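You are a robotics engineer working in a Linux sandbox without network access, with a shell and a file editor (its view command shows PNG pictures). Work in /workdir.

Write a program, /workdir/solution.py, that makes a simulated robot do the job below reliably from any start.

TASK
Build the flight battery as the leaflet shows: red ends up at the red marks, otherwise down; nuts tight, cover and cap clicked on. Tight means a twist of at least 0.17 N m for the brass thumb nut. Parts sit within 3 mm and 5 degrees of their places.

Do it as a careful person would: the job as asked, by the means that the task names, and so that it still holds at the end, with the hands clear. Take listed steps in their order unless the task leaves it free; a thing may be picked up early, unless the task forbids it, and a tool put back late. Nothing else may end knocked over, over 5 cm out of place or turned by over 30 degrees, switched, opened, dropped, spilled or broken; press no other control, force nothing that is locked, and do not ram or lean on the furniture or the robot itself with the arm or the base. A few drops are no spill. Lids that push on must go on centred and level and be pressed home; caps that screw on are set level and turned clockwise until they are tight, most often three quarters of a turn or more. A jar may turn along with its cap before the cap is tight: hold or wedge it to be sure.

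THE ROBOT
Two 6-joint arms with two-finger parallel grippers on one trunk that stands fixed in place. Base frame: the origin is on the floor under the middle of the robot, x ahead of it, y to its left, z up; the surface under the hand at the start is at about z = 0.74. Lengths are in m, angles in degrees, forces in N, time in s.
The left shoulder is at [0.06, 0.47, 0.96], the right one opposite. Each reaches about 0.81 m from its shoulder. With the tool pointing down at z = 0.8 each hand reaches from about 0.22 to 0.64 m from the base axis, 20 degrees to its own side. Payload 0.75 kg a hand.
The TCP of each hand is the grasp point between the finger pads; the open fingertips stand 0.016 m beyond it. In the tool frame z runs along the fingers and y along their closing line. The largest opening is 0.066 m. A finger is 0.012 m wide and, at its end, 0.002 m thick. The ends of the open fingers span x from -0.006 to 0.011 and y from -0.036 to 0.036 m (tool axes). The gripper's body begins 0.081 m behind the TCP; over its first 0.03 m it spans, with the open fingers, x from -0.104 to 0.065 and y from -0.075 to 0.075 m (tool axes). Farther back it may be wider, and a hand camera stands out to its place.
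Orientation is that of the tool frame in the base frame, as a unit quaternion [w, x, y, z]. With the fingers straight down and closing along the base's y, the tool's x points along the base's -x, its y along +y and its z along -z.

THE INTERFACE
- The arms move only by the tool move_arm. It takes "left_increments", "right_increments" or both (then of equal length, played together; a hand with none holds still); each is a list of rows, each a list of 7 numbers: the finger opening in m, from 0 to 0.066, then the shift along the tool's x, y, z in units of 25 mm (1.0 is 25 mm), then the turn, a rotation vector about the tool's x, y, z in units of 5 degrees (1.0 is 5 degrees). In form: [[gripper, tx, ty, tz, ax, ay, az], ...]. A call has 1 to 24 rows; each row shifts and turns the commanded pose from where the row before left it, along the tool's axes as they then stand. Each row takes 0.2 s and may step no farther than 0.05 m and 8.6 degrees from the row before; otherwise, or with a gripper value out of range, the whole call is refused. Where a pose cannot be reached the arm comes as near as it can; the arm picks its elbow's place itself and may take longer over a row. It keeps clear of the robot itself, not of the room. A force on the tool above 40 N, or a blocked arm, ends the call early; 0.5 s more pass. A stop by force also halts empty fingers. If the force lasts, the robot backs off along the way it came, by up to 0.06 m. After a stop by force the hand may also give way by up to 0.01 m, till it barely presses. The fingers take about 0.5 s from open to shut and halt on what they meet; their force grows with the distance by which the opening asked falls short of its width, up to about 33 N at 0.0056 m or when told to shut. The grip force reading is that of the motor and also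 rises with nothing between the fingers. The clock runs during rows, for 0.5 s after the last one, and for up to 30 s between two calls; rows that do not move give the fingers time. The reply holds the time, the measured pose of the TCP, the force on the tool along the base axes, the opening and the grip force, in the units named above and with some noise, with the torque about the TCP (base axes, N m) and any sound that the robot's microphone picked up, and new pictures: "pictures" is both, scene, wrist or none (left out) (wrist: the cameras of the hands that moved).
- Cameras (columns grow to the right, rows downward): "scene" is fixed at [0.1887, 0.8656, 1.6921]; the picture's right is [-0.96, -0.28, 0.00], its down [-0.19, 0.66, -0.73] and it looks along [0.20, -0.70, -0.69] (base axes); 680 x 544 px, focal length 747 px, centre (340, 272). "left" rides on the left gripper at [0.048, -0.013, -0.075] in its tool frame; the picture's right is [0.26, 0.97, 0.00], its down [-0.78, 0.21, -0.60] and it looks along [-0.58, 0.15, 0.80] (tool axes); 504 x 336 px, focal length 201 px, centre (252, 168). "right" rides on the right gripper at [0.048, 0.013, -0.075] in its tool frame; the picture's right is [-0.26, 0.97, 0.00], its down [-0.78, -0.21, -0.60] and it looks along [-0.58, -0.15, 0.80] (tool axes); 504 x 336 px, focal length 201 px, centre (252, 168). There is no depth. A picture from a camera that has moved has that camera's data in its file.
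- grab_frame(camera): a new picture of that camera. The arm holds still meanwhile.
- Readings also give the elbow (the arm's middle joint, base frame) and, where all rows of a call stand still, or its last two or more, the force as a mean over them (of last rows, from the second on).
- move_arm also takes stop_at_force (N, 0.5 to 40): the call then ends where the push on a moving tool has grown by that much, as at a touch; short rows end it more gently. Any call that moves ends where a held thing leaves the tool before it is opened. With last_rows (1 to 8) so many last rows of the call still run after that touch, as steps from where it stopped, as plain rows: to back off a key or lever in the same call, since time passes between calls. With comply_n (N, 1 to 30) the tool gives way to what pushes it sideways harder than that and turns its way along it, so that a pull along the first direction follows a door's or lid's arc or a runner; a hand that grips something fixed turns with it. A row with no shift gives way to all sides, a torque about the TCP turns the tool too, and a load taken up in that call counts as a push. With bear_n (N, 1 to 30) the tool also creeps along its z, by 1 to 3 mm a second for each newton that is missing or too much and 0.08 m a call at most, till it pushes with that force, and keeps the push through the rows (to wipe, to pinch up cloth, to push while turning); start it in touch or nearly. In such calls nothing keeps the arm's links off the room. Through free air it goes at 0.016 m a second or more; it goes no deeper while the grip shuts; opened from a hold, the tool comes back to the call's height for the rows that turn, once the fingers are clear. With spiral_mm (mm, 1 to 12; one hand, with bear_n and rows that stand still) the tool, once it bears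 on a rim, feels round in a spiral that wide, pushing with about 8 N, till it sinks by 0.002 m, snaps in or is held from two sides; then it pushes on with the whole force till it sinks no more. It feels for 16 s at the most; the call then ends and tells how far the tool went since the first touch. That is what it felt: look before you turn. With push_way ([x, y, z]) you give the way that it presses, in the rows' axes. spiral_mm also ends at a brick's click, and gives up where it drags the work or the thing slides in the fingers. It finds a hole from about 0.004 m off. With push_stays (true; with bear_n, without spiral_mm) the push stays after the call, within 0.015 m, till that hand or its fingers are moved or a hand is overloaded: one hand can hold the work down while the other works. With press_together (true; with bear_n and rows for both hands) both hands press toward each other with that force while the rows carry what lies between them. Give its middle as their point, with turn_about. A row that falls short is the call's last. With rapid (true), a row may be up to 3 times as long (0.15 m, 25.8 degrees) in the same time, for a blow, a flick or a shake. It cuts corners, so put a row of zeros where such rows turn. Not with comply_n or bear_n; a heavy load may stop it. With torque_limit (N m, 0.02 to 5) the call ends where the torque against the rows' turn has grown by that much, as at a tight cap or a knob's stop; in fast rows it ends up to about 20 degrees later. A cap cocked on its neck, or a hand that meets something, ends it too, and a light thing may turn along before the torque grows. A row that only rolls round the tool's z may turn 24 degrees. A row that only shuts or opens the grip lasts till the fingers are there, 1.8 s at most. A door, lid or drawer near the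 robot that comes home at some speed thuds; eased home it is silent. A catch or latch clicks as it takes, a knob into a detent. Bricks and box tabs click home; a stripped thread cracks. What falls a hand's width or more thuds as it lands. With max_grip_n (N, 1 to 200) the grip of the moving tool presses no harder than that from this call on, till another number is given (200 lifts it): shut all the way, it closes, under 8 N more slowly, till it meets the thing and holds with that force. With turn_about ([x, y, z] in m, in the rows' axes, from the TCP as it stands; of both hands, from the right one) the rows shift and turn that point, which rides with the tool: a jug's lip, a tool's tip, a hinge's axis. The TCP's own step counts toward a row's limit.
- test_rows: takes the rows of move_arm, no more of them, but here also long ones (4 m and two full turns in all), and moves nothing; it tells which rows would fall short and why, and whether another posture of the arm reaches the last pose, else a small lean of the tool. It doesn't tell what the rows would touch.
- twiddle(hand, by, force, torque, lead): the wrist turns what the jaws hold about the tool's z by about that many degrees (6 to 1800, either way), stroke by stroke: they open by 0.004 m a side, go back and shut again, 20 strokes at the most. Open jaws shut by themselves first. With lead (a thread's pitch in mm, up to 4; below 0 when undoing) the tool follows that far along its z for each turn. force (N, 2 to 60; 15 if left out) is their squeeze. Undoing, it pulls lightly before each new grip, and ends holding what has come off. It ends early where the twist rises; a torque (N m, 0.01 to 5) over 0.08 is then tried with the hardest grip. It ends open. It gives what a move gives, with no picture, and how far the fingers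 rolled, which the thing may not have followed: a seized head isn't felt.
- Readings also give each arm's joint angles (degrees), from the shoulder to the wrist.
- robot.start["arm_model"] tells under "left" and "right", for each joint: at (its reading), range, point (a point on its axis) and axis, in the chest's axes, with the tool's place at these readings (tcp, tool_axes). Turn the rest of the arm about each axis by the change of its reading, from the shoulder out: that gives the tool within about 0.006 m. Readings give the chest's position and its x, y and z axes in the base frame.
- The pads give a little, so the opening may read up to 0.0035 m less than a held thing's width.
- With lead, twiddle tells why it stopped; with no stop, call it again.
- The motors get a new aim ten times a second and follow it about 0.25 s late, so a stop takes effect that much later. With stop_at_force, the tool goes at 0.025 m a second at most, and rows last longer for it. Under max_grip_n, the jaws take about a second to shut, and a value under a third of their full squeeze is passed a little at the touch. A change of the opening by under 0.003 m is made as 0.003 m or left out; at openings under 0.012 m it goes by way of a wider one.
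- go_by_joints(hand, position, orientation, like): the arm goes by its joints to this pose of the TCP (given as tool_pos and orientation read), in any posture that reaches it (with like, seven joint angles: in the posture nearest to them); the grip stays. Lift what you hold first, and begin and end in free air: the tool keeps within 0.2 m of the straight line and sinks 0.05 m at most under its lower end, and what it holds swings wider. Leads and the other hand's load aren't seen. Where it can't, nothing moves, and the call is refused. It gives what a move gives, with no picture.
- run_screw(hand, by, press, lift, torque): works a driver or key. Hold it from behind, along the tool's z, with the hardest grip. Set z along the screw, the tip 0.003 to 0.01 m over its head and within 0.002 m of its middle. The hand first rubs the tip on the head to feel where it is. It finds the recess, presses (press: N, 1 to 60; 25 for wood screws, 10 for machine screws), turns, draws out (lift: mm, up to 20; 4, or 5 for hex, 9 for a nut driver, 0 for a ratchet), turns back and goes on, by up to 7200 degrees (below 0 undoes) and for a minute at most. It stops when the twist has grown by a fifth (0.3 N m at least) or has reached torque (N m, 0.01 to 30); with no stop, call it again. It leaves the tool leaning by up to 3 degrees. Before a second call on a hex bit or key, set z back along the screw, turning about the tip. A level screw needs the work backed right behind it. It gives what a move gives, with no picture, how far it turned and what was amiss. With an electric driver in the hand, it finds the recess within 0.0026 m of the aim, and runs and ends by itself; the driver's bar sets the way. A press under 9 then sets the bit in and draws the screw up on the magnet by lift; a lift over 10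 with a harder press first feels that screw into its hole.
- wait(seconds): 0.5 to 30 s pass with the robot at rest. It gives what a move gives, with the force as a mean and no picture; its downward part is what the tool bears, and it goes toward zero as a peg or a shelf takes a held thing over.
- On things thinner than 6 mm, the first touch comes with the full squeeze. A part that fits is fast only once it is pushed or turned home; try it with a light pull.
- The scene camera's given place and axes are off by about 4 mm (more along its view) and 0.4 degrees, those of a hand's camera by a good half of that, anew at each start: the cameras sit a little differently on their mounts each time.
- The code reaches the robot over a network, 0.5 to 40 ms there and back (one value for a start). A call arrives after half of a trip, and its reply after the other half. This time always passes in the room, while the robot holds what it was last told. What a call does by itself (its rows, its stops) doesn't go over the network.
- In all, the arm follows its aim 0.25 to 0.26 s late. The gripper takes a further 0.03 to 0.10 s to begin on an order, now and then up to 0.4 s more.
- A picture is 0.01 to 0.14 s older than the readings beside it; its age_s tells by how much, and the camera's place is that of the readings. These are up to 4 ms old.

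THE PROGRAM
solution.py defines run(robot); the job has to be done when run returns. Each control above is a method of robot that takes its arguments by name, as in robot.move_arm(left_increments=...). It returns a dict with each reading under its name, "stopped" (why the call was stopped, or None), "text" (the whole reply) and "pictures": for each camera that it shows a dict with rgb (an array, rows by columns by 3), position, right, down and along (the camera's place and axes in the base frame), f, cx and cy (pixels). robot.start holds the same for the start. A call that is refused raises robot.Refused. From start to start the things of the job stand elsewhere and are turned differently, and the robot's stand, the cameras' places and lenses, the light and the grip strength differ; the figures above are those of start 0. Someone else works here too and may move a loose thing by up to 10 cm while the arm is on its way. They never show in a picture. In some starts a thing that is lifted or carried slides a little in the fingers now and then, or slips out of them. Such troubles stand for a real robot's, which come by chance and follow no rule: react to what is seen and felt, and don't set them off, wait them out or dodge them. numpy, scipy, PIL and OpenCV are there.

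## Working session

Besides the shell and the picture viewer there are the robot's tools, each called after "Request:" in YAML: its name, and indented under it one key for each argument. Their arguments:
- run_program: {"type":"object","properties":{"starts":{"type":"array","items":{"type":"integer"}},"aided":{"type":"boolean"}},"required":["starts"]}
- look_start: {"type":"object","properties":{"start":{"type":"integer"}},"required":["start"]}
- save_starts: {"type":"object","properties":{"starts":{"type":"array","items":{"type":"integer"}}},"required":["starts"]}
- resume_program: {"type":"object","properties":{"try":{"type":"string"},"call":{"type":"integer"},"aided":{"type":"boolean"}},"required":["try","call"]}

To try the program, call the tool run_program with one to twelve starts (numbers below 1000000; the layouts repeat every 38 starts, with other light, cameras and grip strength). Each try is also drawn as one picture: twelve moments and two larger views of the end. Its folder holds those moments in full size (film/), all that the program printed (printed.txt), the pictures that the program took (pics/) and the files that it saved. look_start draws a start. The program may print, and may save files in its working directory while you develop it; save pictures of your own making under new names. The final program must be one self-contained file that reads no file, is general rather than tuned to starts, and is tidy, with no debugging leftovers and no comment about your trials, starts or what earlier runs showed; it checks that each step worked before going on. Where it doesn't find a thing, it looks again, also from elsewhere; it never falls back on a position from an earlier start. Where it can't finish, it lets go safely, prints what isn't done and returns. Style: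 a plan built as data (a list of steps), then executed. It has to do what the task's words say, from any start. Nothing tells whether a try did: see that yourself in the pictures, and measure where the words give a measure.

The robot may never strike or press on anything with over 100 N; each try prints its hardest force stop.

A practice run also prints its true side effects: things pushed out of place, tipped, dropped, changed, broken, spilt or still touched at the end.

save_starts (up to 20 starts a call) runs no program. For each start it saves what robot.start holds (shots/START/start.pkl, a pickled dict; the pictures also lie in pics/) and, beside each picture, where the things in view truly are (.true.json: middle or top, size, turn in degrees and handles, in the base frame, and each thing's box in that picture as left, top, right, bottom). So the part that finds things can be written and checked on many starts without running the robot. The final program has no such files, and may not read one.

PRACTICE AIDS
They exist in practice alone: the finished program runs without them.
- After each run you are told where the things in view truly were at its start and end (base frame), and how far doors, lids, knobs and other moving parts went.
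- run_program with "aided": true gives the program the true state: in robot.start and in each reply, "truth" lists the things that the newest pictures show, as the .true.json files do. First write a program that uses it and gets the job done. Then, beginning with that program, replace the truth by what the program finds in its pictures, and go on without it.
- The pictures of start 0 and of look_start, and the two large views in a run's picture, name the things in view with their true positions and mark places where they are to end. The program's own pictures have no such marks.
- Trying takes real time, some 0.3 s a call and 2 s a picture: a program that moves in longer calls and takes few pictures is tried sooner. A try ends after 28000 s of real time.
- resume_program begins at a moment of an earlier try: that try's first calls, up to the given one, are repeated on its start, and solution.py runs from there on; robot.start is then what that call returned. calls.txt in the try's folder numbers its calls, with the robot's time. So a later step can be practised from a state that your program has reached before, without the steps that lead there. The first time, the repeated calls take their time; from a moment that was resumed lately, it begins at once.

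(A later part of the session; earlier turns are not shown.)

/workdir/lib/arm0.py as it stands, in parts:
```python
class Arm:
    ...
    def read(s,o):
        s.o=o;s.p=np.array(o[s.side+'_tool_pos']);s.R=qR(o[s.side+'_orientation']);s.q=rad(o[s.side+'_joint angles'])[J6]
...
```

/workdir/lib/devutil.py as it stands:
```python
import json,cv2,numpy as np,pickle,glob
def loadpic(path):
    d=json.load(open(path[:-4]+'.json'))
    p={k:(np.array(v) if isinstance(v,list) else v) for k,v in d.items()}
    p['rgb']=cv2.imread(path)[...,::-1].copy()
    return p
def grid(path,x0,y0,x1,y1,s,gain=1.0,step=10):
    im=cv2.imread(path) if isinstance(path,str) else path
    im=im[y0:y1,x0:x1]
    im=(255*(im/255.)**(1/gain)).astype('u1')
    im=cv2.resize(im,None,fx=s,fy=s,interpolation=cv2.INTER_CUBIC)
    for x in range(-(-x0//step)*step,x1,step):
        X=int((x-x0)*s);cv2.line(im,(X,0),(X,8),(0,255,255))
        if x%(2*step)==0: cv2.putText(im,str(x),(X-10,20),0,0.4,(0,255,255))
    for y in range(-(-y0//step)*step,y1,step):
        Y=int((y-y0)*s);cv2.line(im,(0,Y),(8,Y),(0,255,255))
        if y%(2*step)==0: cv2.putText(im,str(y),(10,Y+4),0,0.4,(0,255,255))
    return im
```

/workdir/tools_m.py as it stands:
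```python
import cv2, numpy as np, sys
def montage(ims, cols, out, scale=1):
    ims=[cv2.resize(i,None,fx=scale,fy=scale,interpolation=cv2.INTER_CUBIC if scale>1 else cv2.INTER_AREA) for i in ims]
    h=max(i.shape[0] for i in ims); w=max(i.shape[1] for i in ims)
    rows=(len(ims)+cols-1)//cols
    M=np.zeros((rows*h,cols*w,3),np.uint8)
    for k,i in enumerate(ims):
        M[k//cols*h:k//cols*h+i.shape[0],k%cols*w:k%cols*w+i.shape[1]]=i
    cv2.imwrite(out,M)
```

View /workdir/v/m.png

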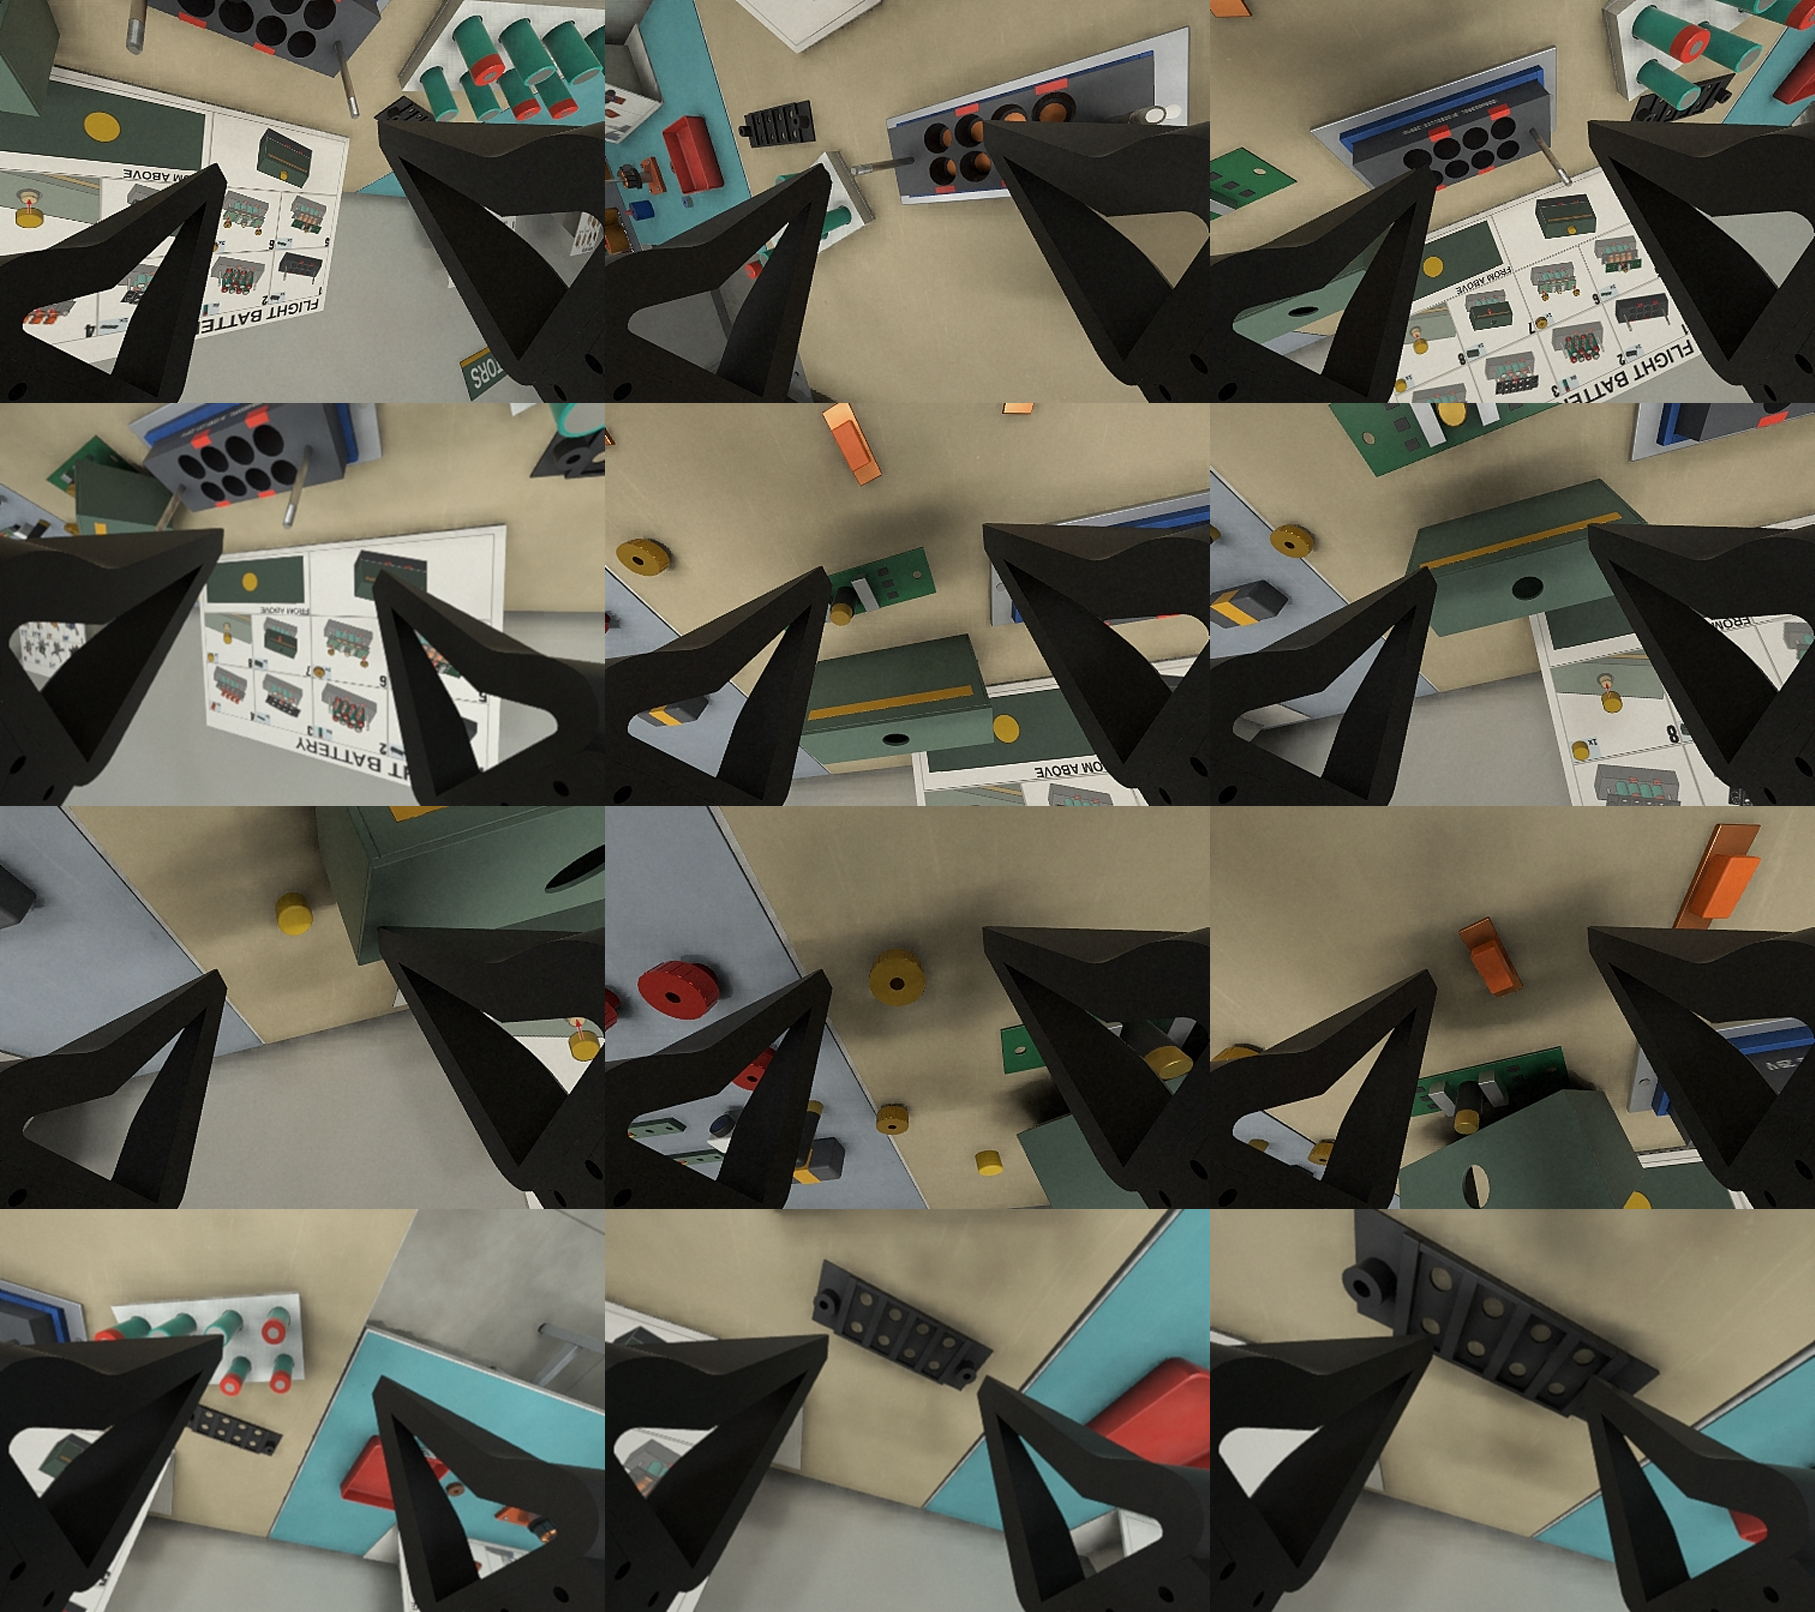

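```bash
mkdir -p /workdir/src && cd /workdir && cat > src/a_geo.py <<'EOF'
import itertools

import cv2
import numpy as np
from scipy.spatial import ConvexHull
from scipy.spatial.transform import Rotation

rad, deg, norm = np.radians, np.degrees, np.linalg.norm
X, Y, Z = np.eye(3)
TABLE = 740.0


# ---------------------------------------------------------------- poses (mm)

def turn(vector):
    return Rotation.from_rotvec(vector).as_matrix()


def turn_of(matrix):
    return Rotation.from_matrix(matrix).as_rotvec()


def about(axis, angle):
    """Rotation about coordinate axis 0, 1 or 2 by an angle in radians."""
    c, s = np.cos(angle), np.sin(angle)
    i, j = (axis + 1) % 3, (axis + 2) % 3
    R = np.eye(3)
    R[i, i], R[i, j], R[j, i], R[j, j] = c, -s, s, c
    return R


def pose(position=(0, 0, 0), rotation=np.eye(3)):
    T = np.eye(4)
    T[:3, :3], T[:3, 3] = rotation, position
    return T


def flat(x, y, z=0.0, yaw=0.0):
    return pose((x, y, z), about(2, rad(yaw)))


def inverse(T):
    return pose(-T[:3, :3].T @ T[:3, 3], T[:3, :3].T)


def apply(T, points):
    return np.asarray(points) @ T[:3, :3].T + T[:3, 3]


def nudged(T, twist):
    """T shifted by twist[:3] and turned about its own origin by twist[3:]."""
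    return pose(T[:3, 3] + twist[:3], turn(twist[3:]) @ T[:3, :3])


def twist_between(A, B):
    return np.r_[B[:3, 3] - A[:3, 3], turn_of(B[:3, :3] @ A[:3, :3].T)]


def shifted(T, vector):
    return pose(T[:3, 3] + vector, T[:3, :3])


def yaw_of(T):
    return deg(np.arctan2(T[1, 0] - T[0, 1], T[0, 0] + T[1, 1]))


def tilt_of(T):
    return deg(np.arccos(np.clip(T[2, 2], -1, 1)))


def unit(v):
    return v / np.maximum(norm(v, axis=-1, keepdims=True), 1e-9)


def wrapped(angle, period=360.0):
    return (angle + period / 2) % period - period / 2


# -------------------------------------------------------------------- solids

def line_samples(a, b, step=1.0):
    n = max(1, int(norm(b - a) / step))
    t = (np.arange(n) + 0.5)[:, None] / n
    return np.c_[a + t * (b - a), np.tile(unit(b - a), (n, 1))]


def ring_samples(x, y, z, r, step=1.0):
    a = np.linspace(0, 2 * np.pi, max(12, int(2 * np.pi * r / step)), endpoint=False)
    c, s, o = np.cos(a), np.sin(a), np.zeros_like(a)
    return np.c_[x + r * c, y + r * s, o + z, -s, c, o]


def through_tubes(eye, rays, tubes):
    """Where each ray enters and leaves each upright tube (x, y, r)."""
    off = eye[:2] - tubes[:, :2]
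    a = np.maximum((rays[:, :2] ** 2).sum(1), 1e-12)[:, None]
    b = rays[:, :2] @ off.T
    disc = b * b - a * ((off ** 2).sum(1) - tubes[:, 2] ** 2)
    root = np.sqrt(np.maximum(disc, 0))
    return np.where(disc > 0, (-b - root) / a, np.inf), np.where(disc > 0, (-b + root) / a, -np.inf)


class Solid:
    """A convex block or an upright rod, with upright holes through it."""

    def __init__(self, colour, planes, edges, span, tube=None, holes=(), traced=True):
        self.colour, self.planes, self.span, self.traced = colour, np.array(planes, float), span, traced
        self.tube = None if tube is None else np.array([tube], float)
        self.holes = np.array(holes, float).reshape(-1, 3)
        rims = [ring_samples(x, y, z, r) for x, y, r in self.holes for z in span]
        self.edges = np.vstack(edges + rims)

    def outline(self, eye):
        """Points and tangents of all edges, with a rod's two limbs as seen from the eye."""
        if self.tube is None:
            return self.edges
        x, y, r = self.tube[0]
        far = np.hypot(eye[0] - x, eye[1] - y)
        if far <= r:
            return self.edges
        angles = np.arctan2(eye[1] - y, eye[0] - x) + np.array([1, -1]) * np.arccos(r / far)
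        limbs = [line_samples(*(np.array([x + r * np.cos(a), y + r * np.sin(a), z]) for z in self.span))
                 for a in angles]
        return np.vstack([self.edges] + limbs)

    def hit(self, eye, rays):
        """Distance along each ray to the solid, and whether it ends on the wall of a hole."""
        slope = rays @ self.planes[:, :3].T
        t = -(self.planes[:, :3] @ eye + self.planes[:, 3]) / np.where(slope == 0, 1e-12, slope)
        near = np.where(slope < 0, t, -np.inf).max(1)
        far = np.where(slope >= 0, t, np.inf).min(1)
        if self.tube is not None:
            t0, t1 = through_tubes(eye, rays, self.tube)
            near, far = np.maximum(near, t0[:, 0]), np.minimum(far, t1[:, 0])
        wall = np.zeros(len(rays), bool)
        if len(self.holes):
            t0, t1 = through_tubes(eye, rays, self.holes)
            inside = (t0 <= near[:, None]) & (near[:, None] < t1)
            wall = inside.any(1)
            near = np.where(wall, np.where(inside, t1, -np.inf).max(1), near)
        return np.where((near < far) & (near > 0), near, np.inf), wall

    def distance(self, points):
        """Distance of points from the solid (holes left out), negative inside."""
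        d = points @ self.planes[:, :3].T + self.planes[:, 3]
        if self.tube is not None:
            d = np.c_[d, norm(points[:, :2] - self.tube[0, :2], axis=1) - self.tube[0, 2]]
        return np.where(d.max(1) > 0, norm(np.maximum(d, 0), axis=1), d.max(1))


def block(colour, half_x, half_y, z0, z1, x=0.0, y=0.0, **more):
    lo, hi = np.array([x - half_x, y - half_y, z0]), np.array([x + half_x, y + half_y, z1])
    planes = np.vstack([np.c_[np.eye(3), -hi], np.c_[-np.eye(3), lo]])
    corners = [np.where(k, hi, lo) for k in itertools.product((0, 1), repeat=3)]
    edges = [line_samples(a, b) for a, b in itertools.combinations(corners, 2) if (a != b).sum() == 1]
    return Solid(colour, planes, edges, (z0, z1), **more)


def rod(colour, r, z0, z1, x=0.0, y=0.0, bore=0.0, **more):
    edges = [ring_samples(x, y, z, r) for z in (z0, z1)]
    return Solid(colour, [(0, 0, 1, -z1), (0, 0, -1, z0)], edges, (z0, z1), (x, y, r),
                 [(x, y, bore)] if bore else (), **more)


def hull(colour, corners, lines=()):
    corners = np.array(corners, float)
    shell = ConvexHull(corners)
    pairs = lines or {tuple(sorted(p)) for s in shell.simplices for p in itertools.combinations(s, 2)}
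    edges = [line_samples(corners[a], corners[b]) for a, b in pairs]
    return Solid(colour, np.unique(shell.equations.round(6), axis=0), edges,
                 (corners[:, 2].min(), corners[:, 2].max()), traced=bool(lines))


class Shape:
    def __init__(self, *solids):
        self.solids = solids
        self.points = np.vstack([s.edges[:, :3] for s in solids])
        self.middle = (self.points.min(0) + self.points.max(0)) / 2
        self.radius = norm(self.points - self.middle, axis=1).max() + 1
EOF
python - <<'EOF'
import sys; sys.path.insert(0,'/workdir/lib'); sys.path.insert(0,'/workdir')
from devutil import *
from tools_m import montage
P='/workdir/runs/005_start0/pics/'
a=grid(P+'018_right.png',70,20,330,170,4,1.6)
b=grid(P+'012_right.png',220,15,500,185,4,1.6)
c=grid(P+'043_left.png',90,0,350,120,4,1.6)
d=grid(P+'008_right.png',80,0,340,120,4,1.6)
montage([a,b,c,d],2,'/workdir/v/m.png',0.9)
EOF
cat runs/005_start0/pics/018_right.json
```

```text
{"position": [0.4332, -0.0276, 0.9446], "right": [0.2003, 0.9231, 0.3282], "down": [0.5648, -0.3825, 0.7312], "along": [0.8006, 0.0389, -0.598], "f": 201.2, "cx": 252.0, "cy": 168.0, "age_s": 0.125}
```

View /workdir/v/m.png

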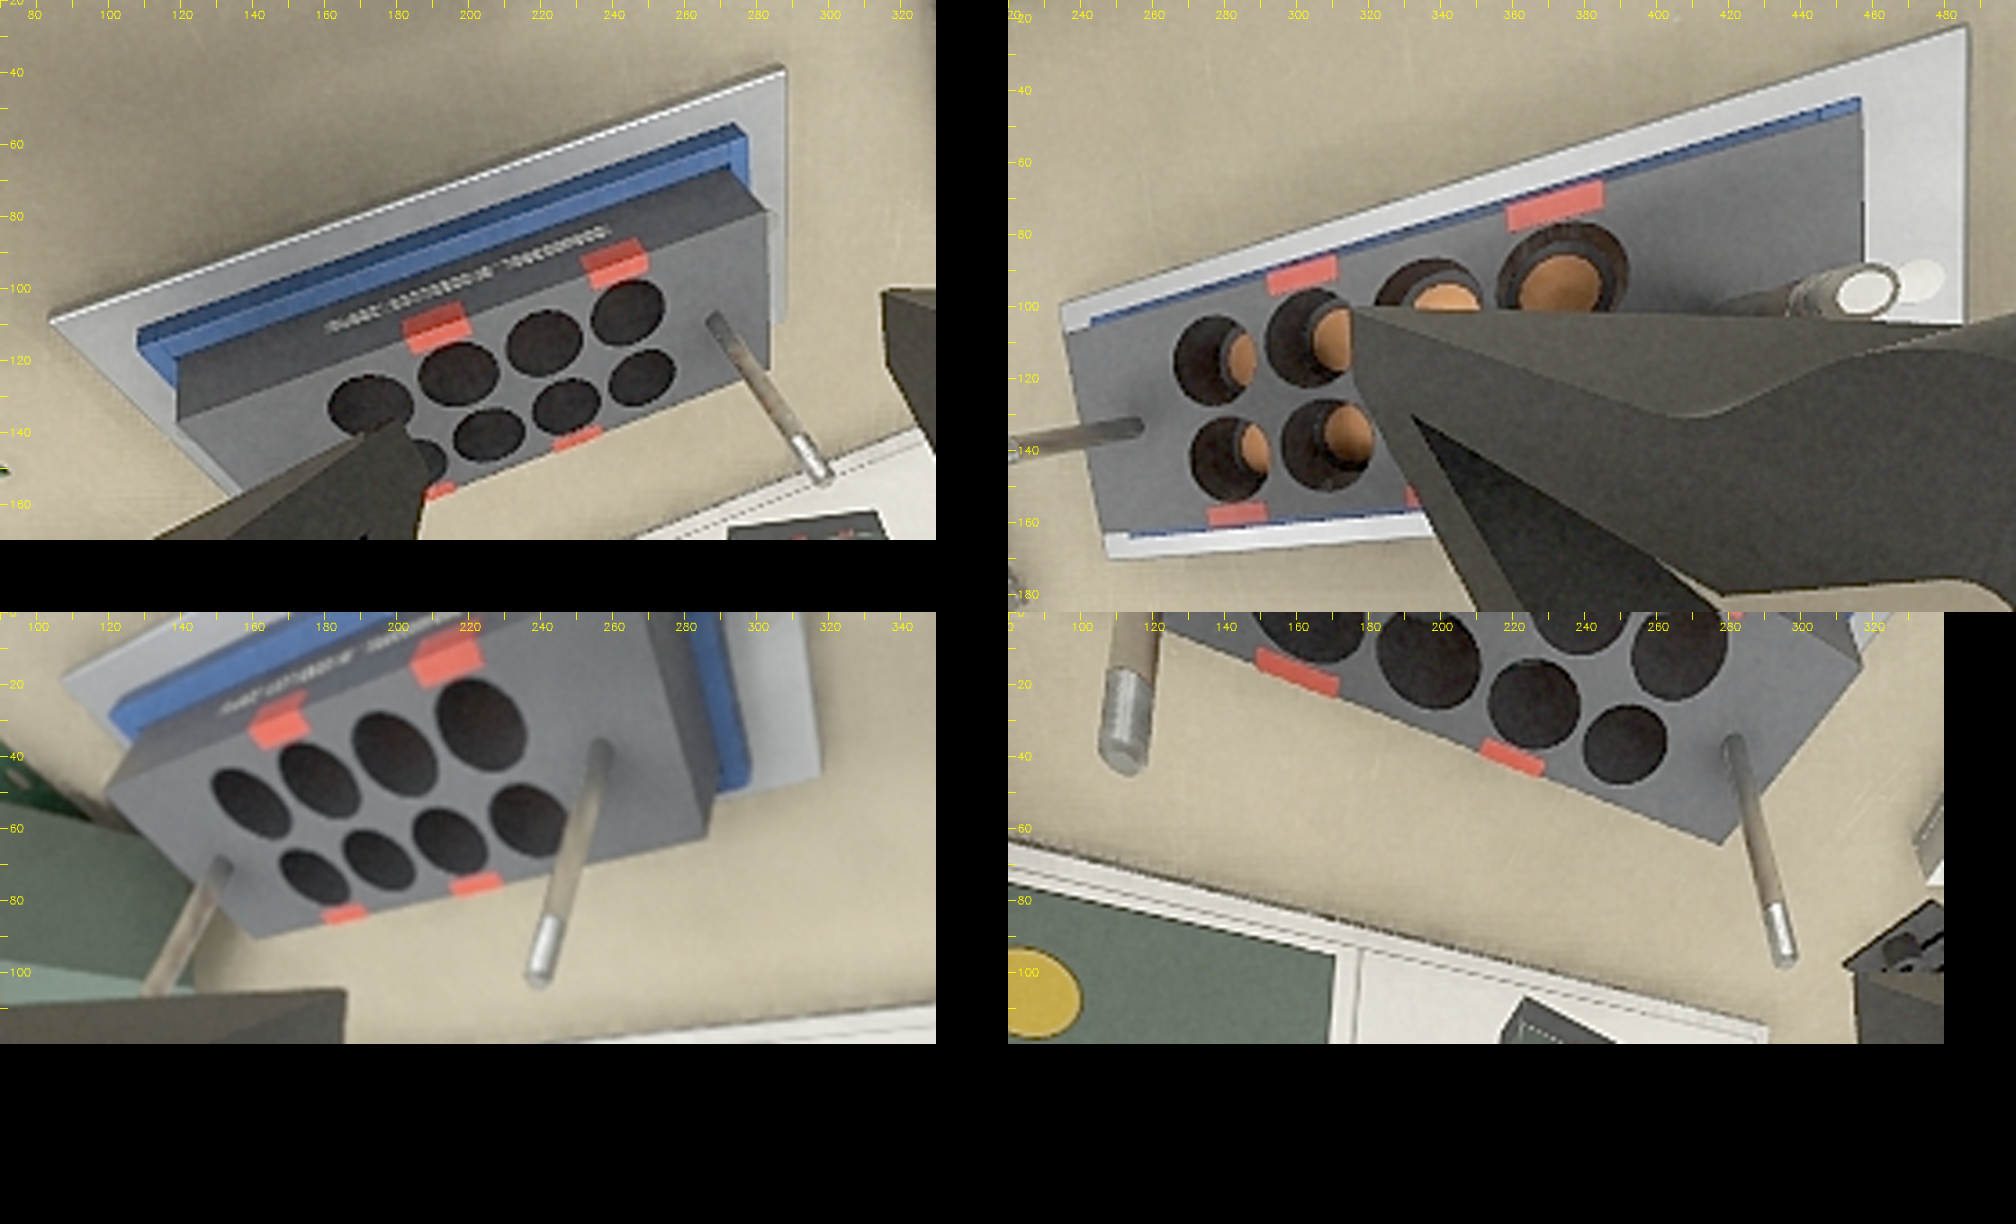

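```bash
cd /workdir && python -c "
import cv2,glob
from tools_m import montage
ims=[cv2.imread('shots/%d/pics/000_scene.png'%i) for i in (1,2,3,4,5,6,7,8,9,10,11,50,51,52,53,54,55,56,57,45)]
montage(ims,5,'v/m.png',0.55)
"
```

```text
(no output)
```

View /workdir/v/m.png

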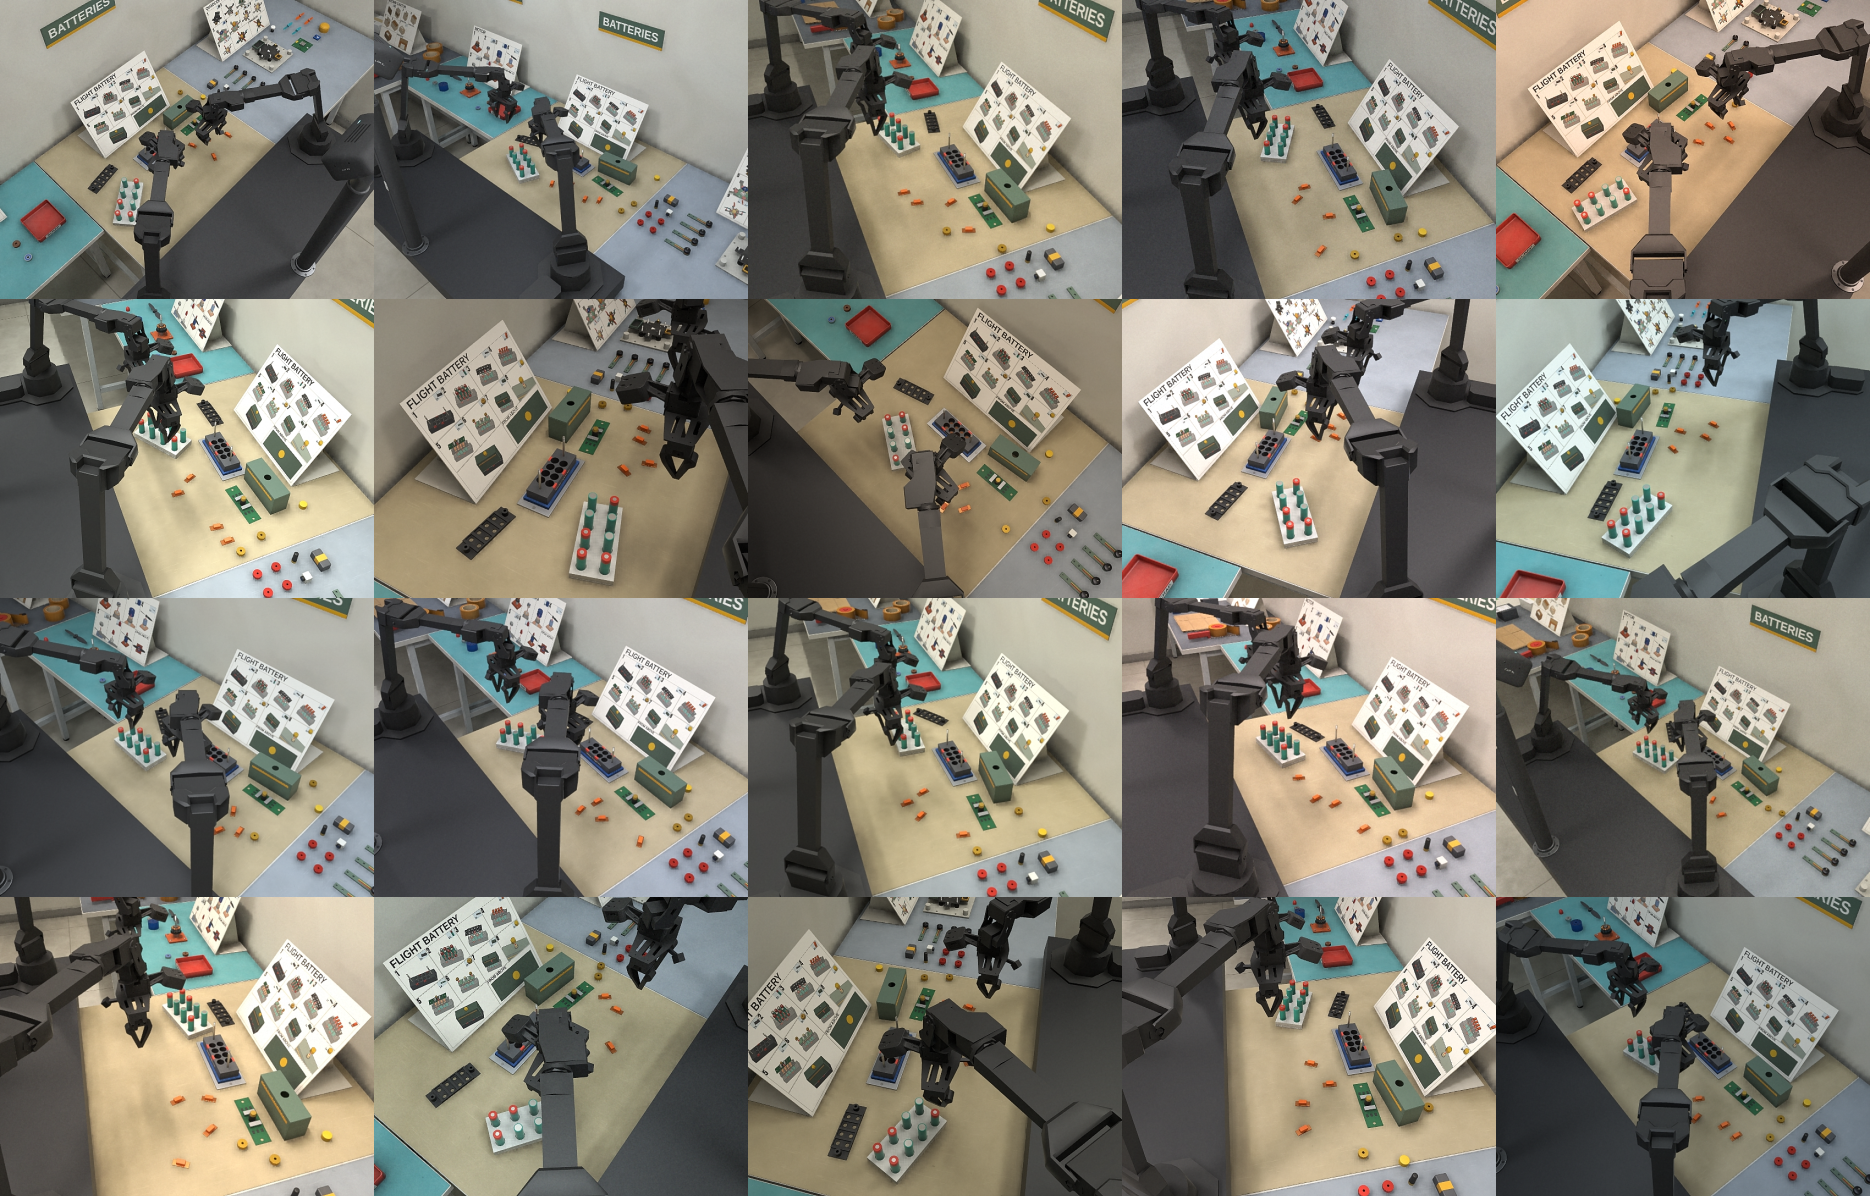

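```bash
cd /workdir && cat > src/c_view.py <<'EOF'


# ------------------------------------------------------------------ pictures

class Body:
    def __init__(self, kind, shape, T):
        self.kind, self.shape, self.T = kind, shape, T


def cast(bodies, eye, rays):
    """Depth, expected colour and index of the body that each ray meets first (-1: the table)."""
    depth = np.where(rays[:, 2] < -1e-6, (TABLE - eye[2]) / np.minimum(rays[:, 2], -1e-6), np.inf) + 0.5
    colour = np.tile(BEIGE, (len(rays), 1))
    owner = np.full(len(rays), -1)
    for k, body in enumerate(bodies):
        to = apply(body.T, body.shape.middle) - eye
        rows = np.flatnonzero(to @ to - np.maximum(rays @ to, 0) ** 2 < body.shape.radius ** 2)
        if not len(rows):
            continue
        start, ways = apply(inverse(body.T), eye), rays[rows] @ body.T[:3, :3]
        for solid in body.shape.solids:
            t, wall = solid.hit(start, ways)
            first = np.flatnonzero(t < depth[rows])
            top = start[2] + t[first] * ways[first, 2] > solid.span[1] - 1e-3
            shade = np.where(wall[first], 0.35, np.where(top, 1.0, 0.7))
            depth[rows[first]], owner[rows[first]] = t[first], k
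            colour[rows[first]] = shade[:, None] * solid.colour
    return depth, colour, owner


class Edges:
    """Points on model edges that a picture should show, with the colour step across each."""

    def __init__(self, **columns):
        self.__dict__.update(columns)

    def __len__(self):
        return len(self.point)

    def __getitem__(self, rows):
        return Edges(**{name: column[rows] for name, column in self.__dict__.items()})


class View:
    """A picture, with the pose T of its camera (x right, y down, z ahead)."""

    def __init__(self, picture):
        self.rgb = np.asarray(picture["rgb"], np.float32)
        self.f, self.centre = picture["f"], np.array([picture["cx"], picture["cy"]]) - 0.5
        axes = Rotation.from_matrix(np.c_[picture["right"], picture["down"], picture["along"]])
        self.T = pose(1000 * np.array(picture["position"]), axes.as_matrix())
        self.size = np.array(self.rgb.shape[1::-1])
        self.slopes = {}

    @property
    def eye(self):
        return self.T[:3, 3]

    def project(self, points):
        local = (points - self.eye) @ self.T[:3, :3]
        return np.where(local[..., 2:] > 5, local[..., :2] / np.maximum(local[..., 2:], 5), 99) * self.f + self.centre

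    def rays(self, pixels):
        return unit(np.c_[(pixels - self.centre) / self.f, np.ones(len(pixels))] @ self.T[:3, :3].T)

    def inside(self, pixels, margin=3):
        return ((pixels >= margin) & (pixels <= self.size - 1 - margin)).all(-1)

    def on_level(self, pixels, z):
        rays = self.rays(pixels)
        return self.eye + rays * ((z - self.eye[2]) / np.minimum(rays[:, 2:], -0.02))

    def sample(self, pixels, image=None, mode=cv2.INTER_LINEAR):
        where = np.ascontiguousarray(pixels, np.float32).reshape(len(pixels), -1, 2)
        found = cv2.remap(self.rgb if image is None else image, where, None, mode, borderMode=cv2.BORDER_REPLICATE)
        return found.reshape(pixels.shape[:-1] + (-1,))

    def flow(self, points):
        """How the pixels of points move with a twist about the origin of the base frame."""
        R = self.T[:3, :3]
        local = (points - self.eye) @ R
        g = self.f / local[:, 2, None, None] * (R.T[:2] - (local[:, :2] / local[:, 2:])[:, :, None] * R[:, 2])
        return np.concatenate([g, np.cross(points[:, None], g)], axis=2)

    def trace(self, bodies, wanted, spacing=2.0):
        """The edges of the wanted bodies that are neither hidden nor crowded by other edges."""
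        columns = []
        for body in wanted:
            eye = apply(inverse(body.T), self.eye)
            rows = np.vstack([s.outline(eye) for s in body.shape.solids if s.traced])
            point = apply(body.T, rows[:, :3])
            pixel = self.project(point)
            run = self.project(point + rows[:, 3:] @ body.T[:3, :3].T) - pixel
            length = norm(run, axis=1) * self.inside(pixel)
            keep = np.diff(np.floor(np.cumsum(length) / spacing), prepend=0) > 0
            columns.append(np.c_[point, pixel, unit(run)[:, ::-1] * (1, -1),
                                 np.full(len(point), bodies.index(body))][keep])
        table = np.vstack(columns)
        edges = Edges(point=table[:, :3], pixel=table[:, 3:5], normal=table[:, 5:7], owner=table[:, 7].astype(int))
        way = edges.point - self.eye
        edges = edges[cast(bodies, self.eye, unit(way))[0] > norm(way, axis=1) - 0.7]
        sides = np.array([-0.4, 0.4, -1.8, 1.8])[:, None, None] * edges.normal + edges.pixel
        _, colour, owner = cast(bodies, self.eye, self.rays(sides.reshape(-1, 2)))
        colour, owner = colour.reshape(4, -1, 3), owner.reshape(4, -1)
        edges.step = colour[3] - colour[2]
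        clean = (norm(colour[:2] - colour[2:], axis=2) < 0.5 * norm(edges.step, axis=1)).all(0)
        rough = np.array([b.kind == "hand" for b in bodies] + [False])
        hidden = rough[owner].any(0) & ~rough[edges.owner]
        return edges[clean & ~hidden & (norm(edges.step, axis=1) > 12)]

    def response(self, edges, pixels, blur):
        """How well the picture shows each edge at the given pixels (edges by trials by 2), 0 to 1."""
        if blur not in self.slopes:
            soft = cv2.GaussianBlur(self.rgb, (0, 0), blur)
            self.slopes[blur] = [cv2.Sobel(soft, -1, *d, ksize=1, scale=0.5) for d in ((1, 0), (0, 1))]
        gx, gy = (np.einsum("nmc,nc->nm", self.sample(pixels, s), unit(edges.step)) for s in self.slopes[blur])
        nx, ny = edges.normal.T[:, :, None]
        across = gx * nx + gy * ny - 0.7 * np.abs(gy * nx - gx * ny)
        expected = norm(edges.step, axis=1)[:, None] / (2.5 * np.hypot(blur, 1.0))
        return np.tanh(np.maximum(across, 0) / (0.6 * expected))

    def measure(self, edges, reach):
        """Offset of each edge in the picture along its normal (pixels), and the trust in it."""
        offsets = np.arange(-reach - 2, reach + 2.01, 0.5)
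        along = edges.normal[:, ::-1] * (1, -1)
        spots = edges.pixel[:, None] + offsets[:, None] * edges.normal[:, None]
        profile = sum(self.sample(spots + k * along[:, None], mode=cv2.INTER_CUBIC) for k in (-0.7, 0, 0.7)) / 3
        level = np.einsum("nkc,nc->nk", profile, unit(edges.step))
        slope, offsets = level[:, 2:] - level[:, :-2], offsets[1:-1]
        peaks = (slope[:, 1:-1] >= slope[:, :-2]) & (slope[:, 1:-1] > slope[:, 2:])
        favour = np.exp(-0.5 * (offsets[1:-1] / reach) ** 2) * (np.abs(offsets[1:-1]) <= reach)
        best = (slope[:, 1:-1] * peaks * favour).argmax(1) + 1
        rows = np.arange(len(edges))
        height = slope[rows, best] * peaks[rows, best - 1]
        lobe = np.maximum(slope - 0.4 * height[:, None], 0) * (np.abs(offsets - offsets[best, None]) <= 1.5)
        offset = lobe @ offsets / np.maximum(lobe.sum(1), 1e-6)
        trust = np.clip(height / (0.08 * norm(edges.step, axis=1) + 3) - 0.5, 0, 1)
        return offset, trust * (np.abs(offsets[best]) <= reach)
EOF
cat > src/b_parts.py <<'EOF'


# --------------------------------------------------------------------- parts

BEIGE = np.array([160.0, 145, 110])
SLATE, STEEL, BLUE, RED = (70, 70, 72), (150, 150, 148), (30, 65, 130), (200, 55, 40)
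TEAL, BLACK, GREEN, OLIVE = (40, 135, 105), (36, 35, 33), (25, 85, 40), (80, 100, 78)
ORANGE, COPPER, BRASS, YELLOW = (195, 85, 25), (170, 95, 45), (135, 95, 20), (180, 140, 20)
WHITE = (200, 195, 180)
EOF
cat > lib/dev.py <<'EOF'
import sys,glob,json,pickle,os
sys.path.insert(0,'/workdir');sys.path.insert(0,'/workdir/lib')
exec(''.join(open(f).read() for f in sorted(glob.glob('/workdir/src/[a-y]_*.py'))))
from devutil import loadpic,grid
from tools_m import montage
np.set_printoptions(precision=2,suppress=True,linewidth=160)
def overlay(view,edges,off=None,trust=None,box=None,s=4,gain=1.4,pad=12):
    if box is None:
        lo=np.maximum(edges.pixel.min(0)-pad,0).astype(int);hi=np.minimum(edges.pixel.max(0)+pad,view.size).astype(int)
    else: lo,hi=np.array(box[:2]),np.array(box[2:])
    if s<0: s=-s/max(hi-lo)
    im=np.clip(view.rgb[lo[1]:hi[1],lo[0]:hi[0],::-1],0,255)
    im=cv2.resize((255*(im/255)**(1/gain)).astype('u1'),None,fx=s,fy=s,interpolation=cv2.INTER_CUBIC)
    for i in range(len(edges)):
        p=(edges.pixel[i]+0.5-lo)*s-0.5
        c=(0,255,0) if trust is None or (trust[i]>0.3 and abs(off[i])<0.7) else (0,0,255) if trust[i]>0.3 else (255,0,255)
        cv2.circle(im,tuple(np.round(p*16).astype(int)),14,c,-1,cv2.LINE_AA,4)
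    return im
def world_twist(c):
    B=np.eye(6);B[:3,3:]=np.cross(np.eye(3),c);return B   # twist about c -> twist about origin
EOF
cat > t3.py <<'EOF'
exec(open('lib/dev.py').read())
D=dict(hx=29,hy=81,top=35,hr=11,pitch=25,sy=63,sr=3,stop=105,sthr=91,nx=35,ny=87.5,nz=8,px=44,py=104,mw=7.5,mx=24,mz=4)
def shape(D):
    d=type('o',(),D);p=d.pitch
    holes=[(x*p,y*p,d.hr) for x in (-.5,.5) for y in (-1.5,-.5,.5,1.5)]
    marks=[block(RED,(d.hx+.1-d.mx)/2,d.mw,d.top-d.mz,d.top+.1,np.sign(x)*(d.hx+.1+d.mx)/2,y*p) for x,y in ((-1,1.5),(-1,-.5),(1,.5),(1,-1.5))]
    return Shape(block(SLATE,d.hx,d.hy,0,d.top,holes=holes),block(BLACK,25,50,0,4,traced=False),*marks,
      *[rod((110,100,85),d.sr,d.top,d.sthr,0,s*d.sy) for s in (1,-1)],*[rod((170,170,165),d.sr,d.sthr,d.stop,0,s*d.sy) for s in (1,-1)],
      block(BLUE,d.nx,d.ny,0,d.nz),block(STEEL,d.px,d.py,-6,0))
def finger(g,s):
    P=np.array([(10,0,16),(0.7,0,15.5),(9.6,1.5,16),(-23.7,6,-51),(-19.6,6.7,-57),(20.7,5,-38),(28.7,6,-49),(26.6,6.7,-55),(20.4,25.6,-58),(21.4,24.4,-40),(13,8,0),(-20,20,-58),(20,8,-81),(20,26,-81),(-20,8,-81)])
    P=P+(0,g/2,0);P[:,1]*=s
    return hull(BLACK,P)
MOUNT={}
for side,sg in (('left',-1),('right',1)):
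    r=np.array([-.26*sg,.97,0]);a=np.array([-.58,-.15*sg,.8]);MOUNT[side]=pose((46,13*sg,-74),Rotation.from_matrix(np.c_[r,np.cross(a,r),a]).as_matrix())
def hand(v,side,g=66): return Body('hand',Shape(finger(g,1),finger(g,-1)),v.T@inverse(MOUNT[side]))
def fitcam(v,base,side,coarse=True,sig=(8,8,8,.05,.05,.05)):
    rng=np.random.default_rng(0);T0=v.T.copy()
    def J2(e): return -v.flow(e.point)@world_twist(v.eye)
    if coarse:
        S=np.array(sig)
        for blur,k in ((3,1),(2,.5),(1.5,.25),(1,.1)):
            e=v.trace([base,hand(v,side)],[base],4)
            d=rng.normal(size=(1500,6))*S*k;d[0]=0
            sc=v.response(e,e.pixel[:,None]+(J2(e)@d.T).transpose(0,2,1),blur).mean(0)
            v.T=nudged(v.T,d[np.argsort(sc)[-3:]].mean(0))
    for reach in (4,3,2,2,1.5,1.5):
        e=v.trace([base,hand(v,side)],[base]);off,tr=v.measure(e,reach)
        J=np.einsum('ni,nij->nj',e.normal,J2(e));d=np.zeros(6)
        for it in range(5):
            w=tr/(1+((off-J@d)/(reach/4))**2)
            d=np.linalg.solve(J.T@(J*w[:,None])+np.diag(.1/np.array(sig)**2),J.T@(w*off))
        v.T=nudged(v.T,d)
    return e,off-J@d,tr,twist_between(T0,v.T)
if __name__=='__main__':
    import time
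    base=Body('base',shape(D),flat(575,-30,746));ims=[]
    for n in ('008_right','012_right','018_right','019_right','015_right','043_left','046_left','011_right','013_right'):
        v=View(loadpic('runs/005_start0/pics/%s.png'%n));t=time.time()
        e,off,tr,tw=fitcam(v,base,n[4:])
        print(n,len(e),round(time.time()-t,2),((tr>.3)&(abs(off)<.7)).mean().round(2),tw[:3],deg(tw[3:]))
        ims.append(overlay(v,e,off,tr,s=-620))
    montage(ims,3,'v/m.png')
EOF
python t3.py
```

```text
008_right 488 0.21 0.89 [-0.13  3.26  2.56] [ 0.28 -1.85  2.56]
012_right 734 0.3 0.75 [-7.26  4.66  2.56] [-0.24 -2.33  2.35]
018_right 1018 0.3 0.8 [-3.5   1.26 -1.  ] [ 0.96 -2.64  2.89]
019_right 1142 0.33 0.69 [-1.23  1.12 -1.02] [ 0.99 -2.49  3.02]
015_right 751 0.25 0.8 [-5.37  3.6   0.83] [ 0.71 -2.32  2.57]
043_left 826 0.27 0.81 [2.17 4.93 0.88] [-3.37  2.67  3.52]
046_left 874 0.31 0.78 [ 4.64 10.57 -2.45] [-3.16  3.42  3.12]
011_right 837 0.29 0.83 [-10.02   5.41   1.63] [-0.34 -2.96  2.25]
013_right 773 0.26 0.78 [-7.96  0.33  0.98] [ 0.8  -2.5   2.32]
```

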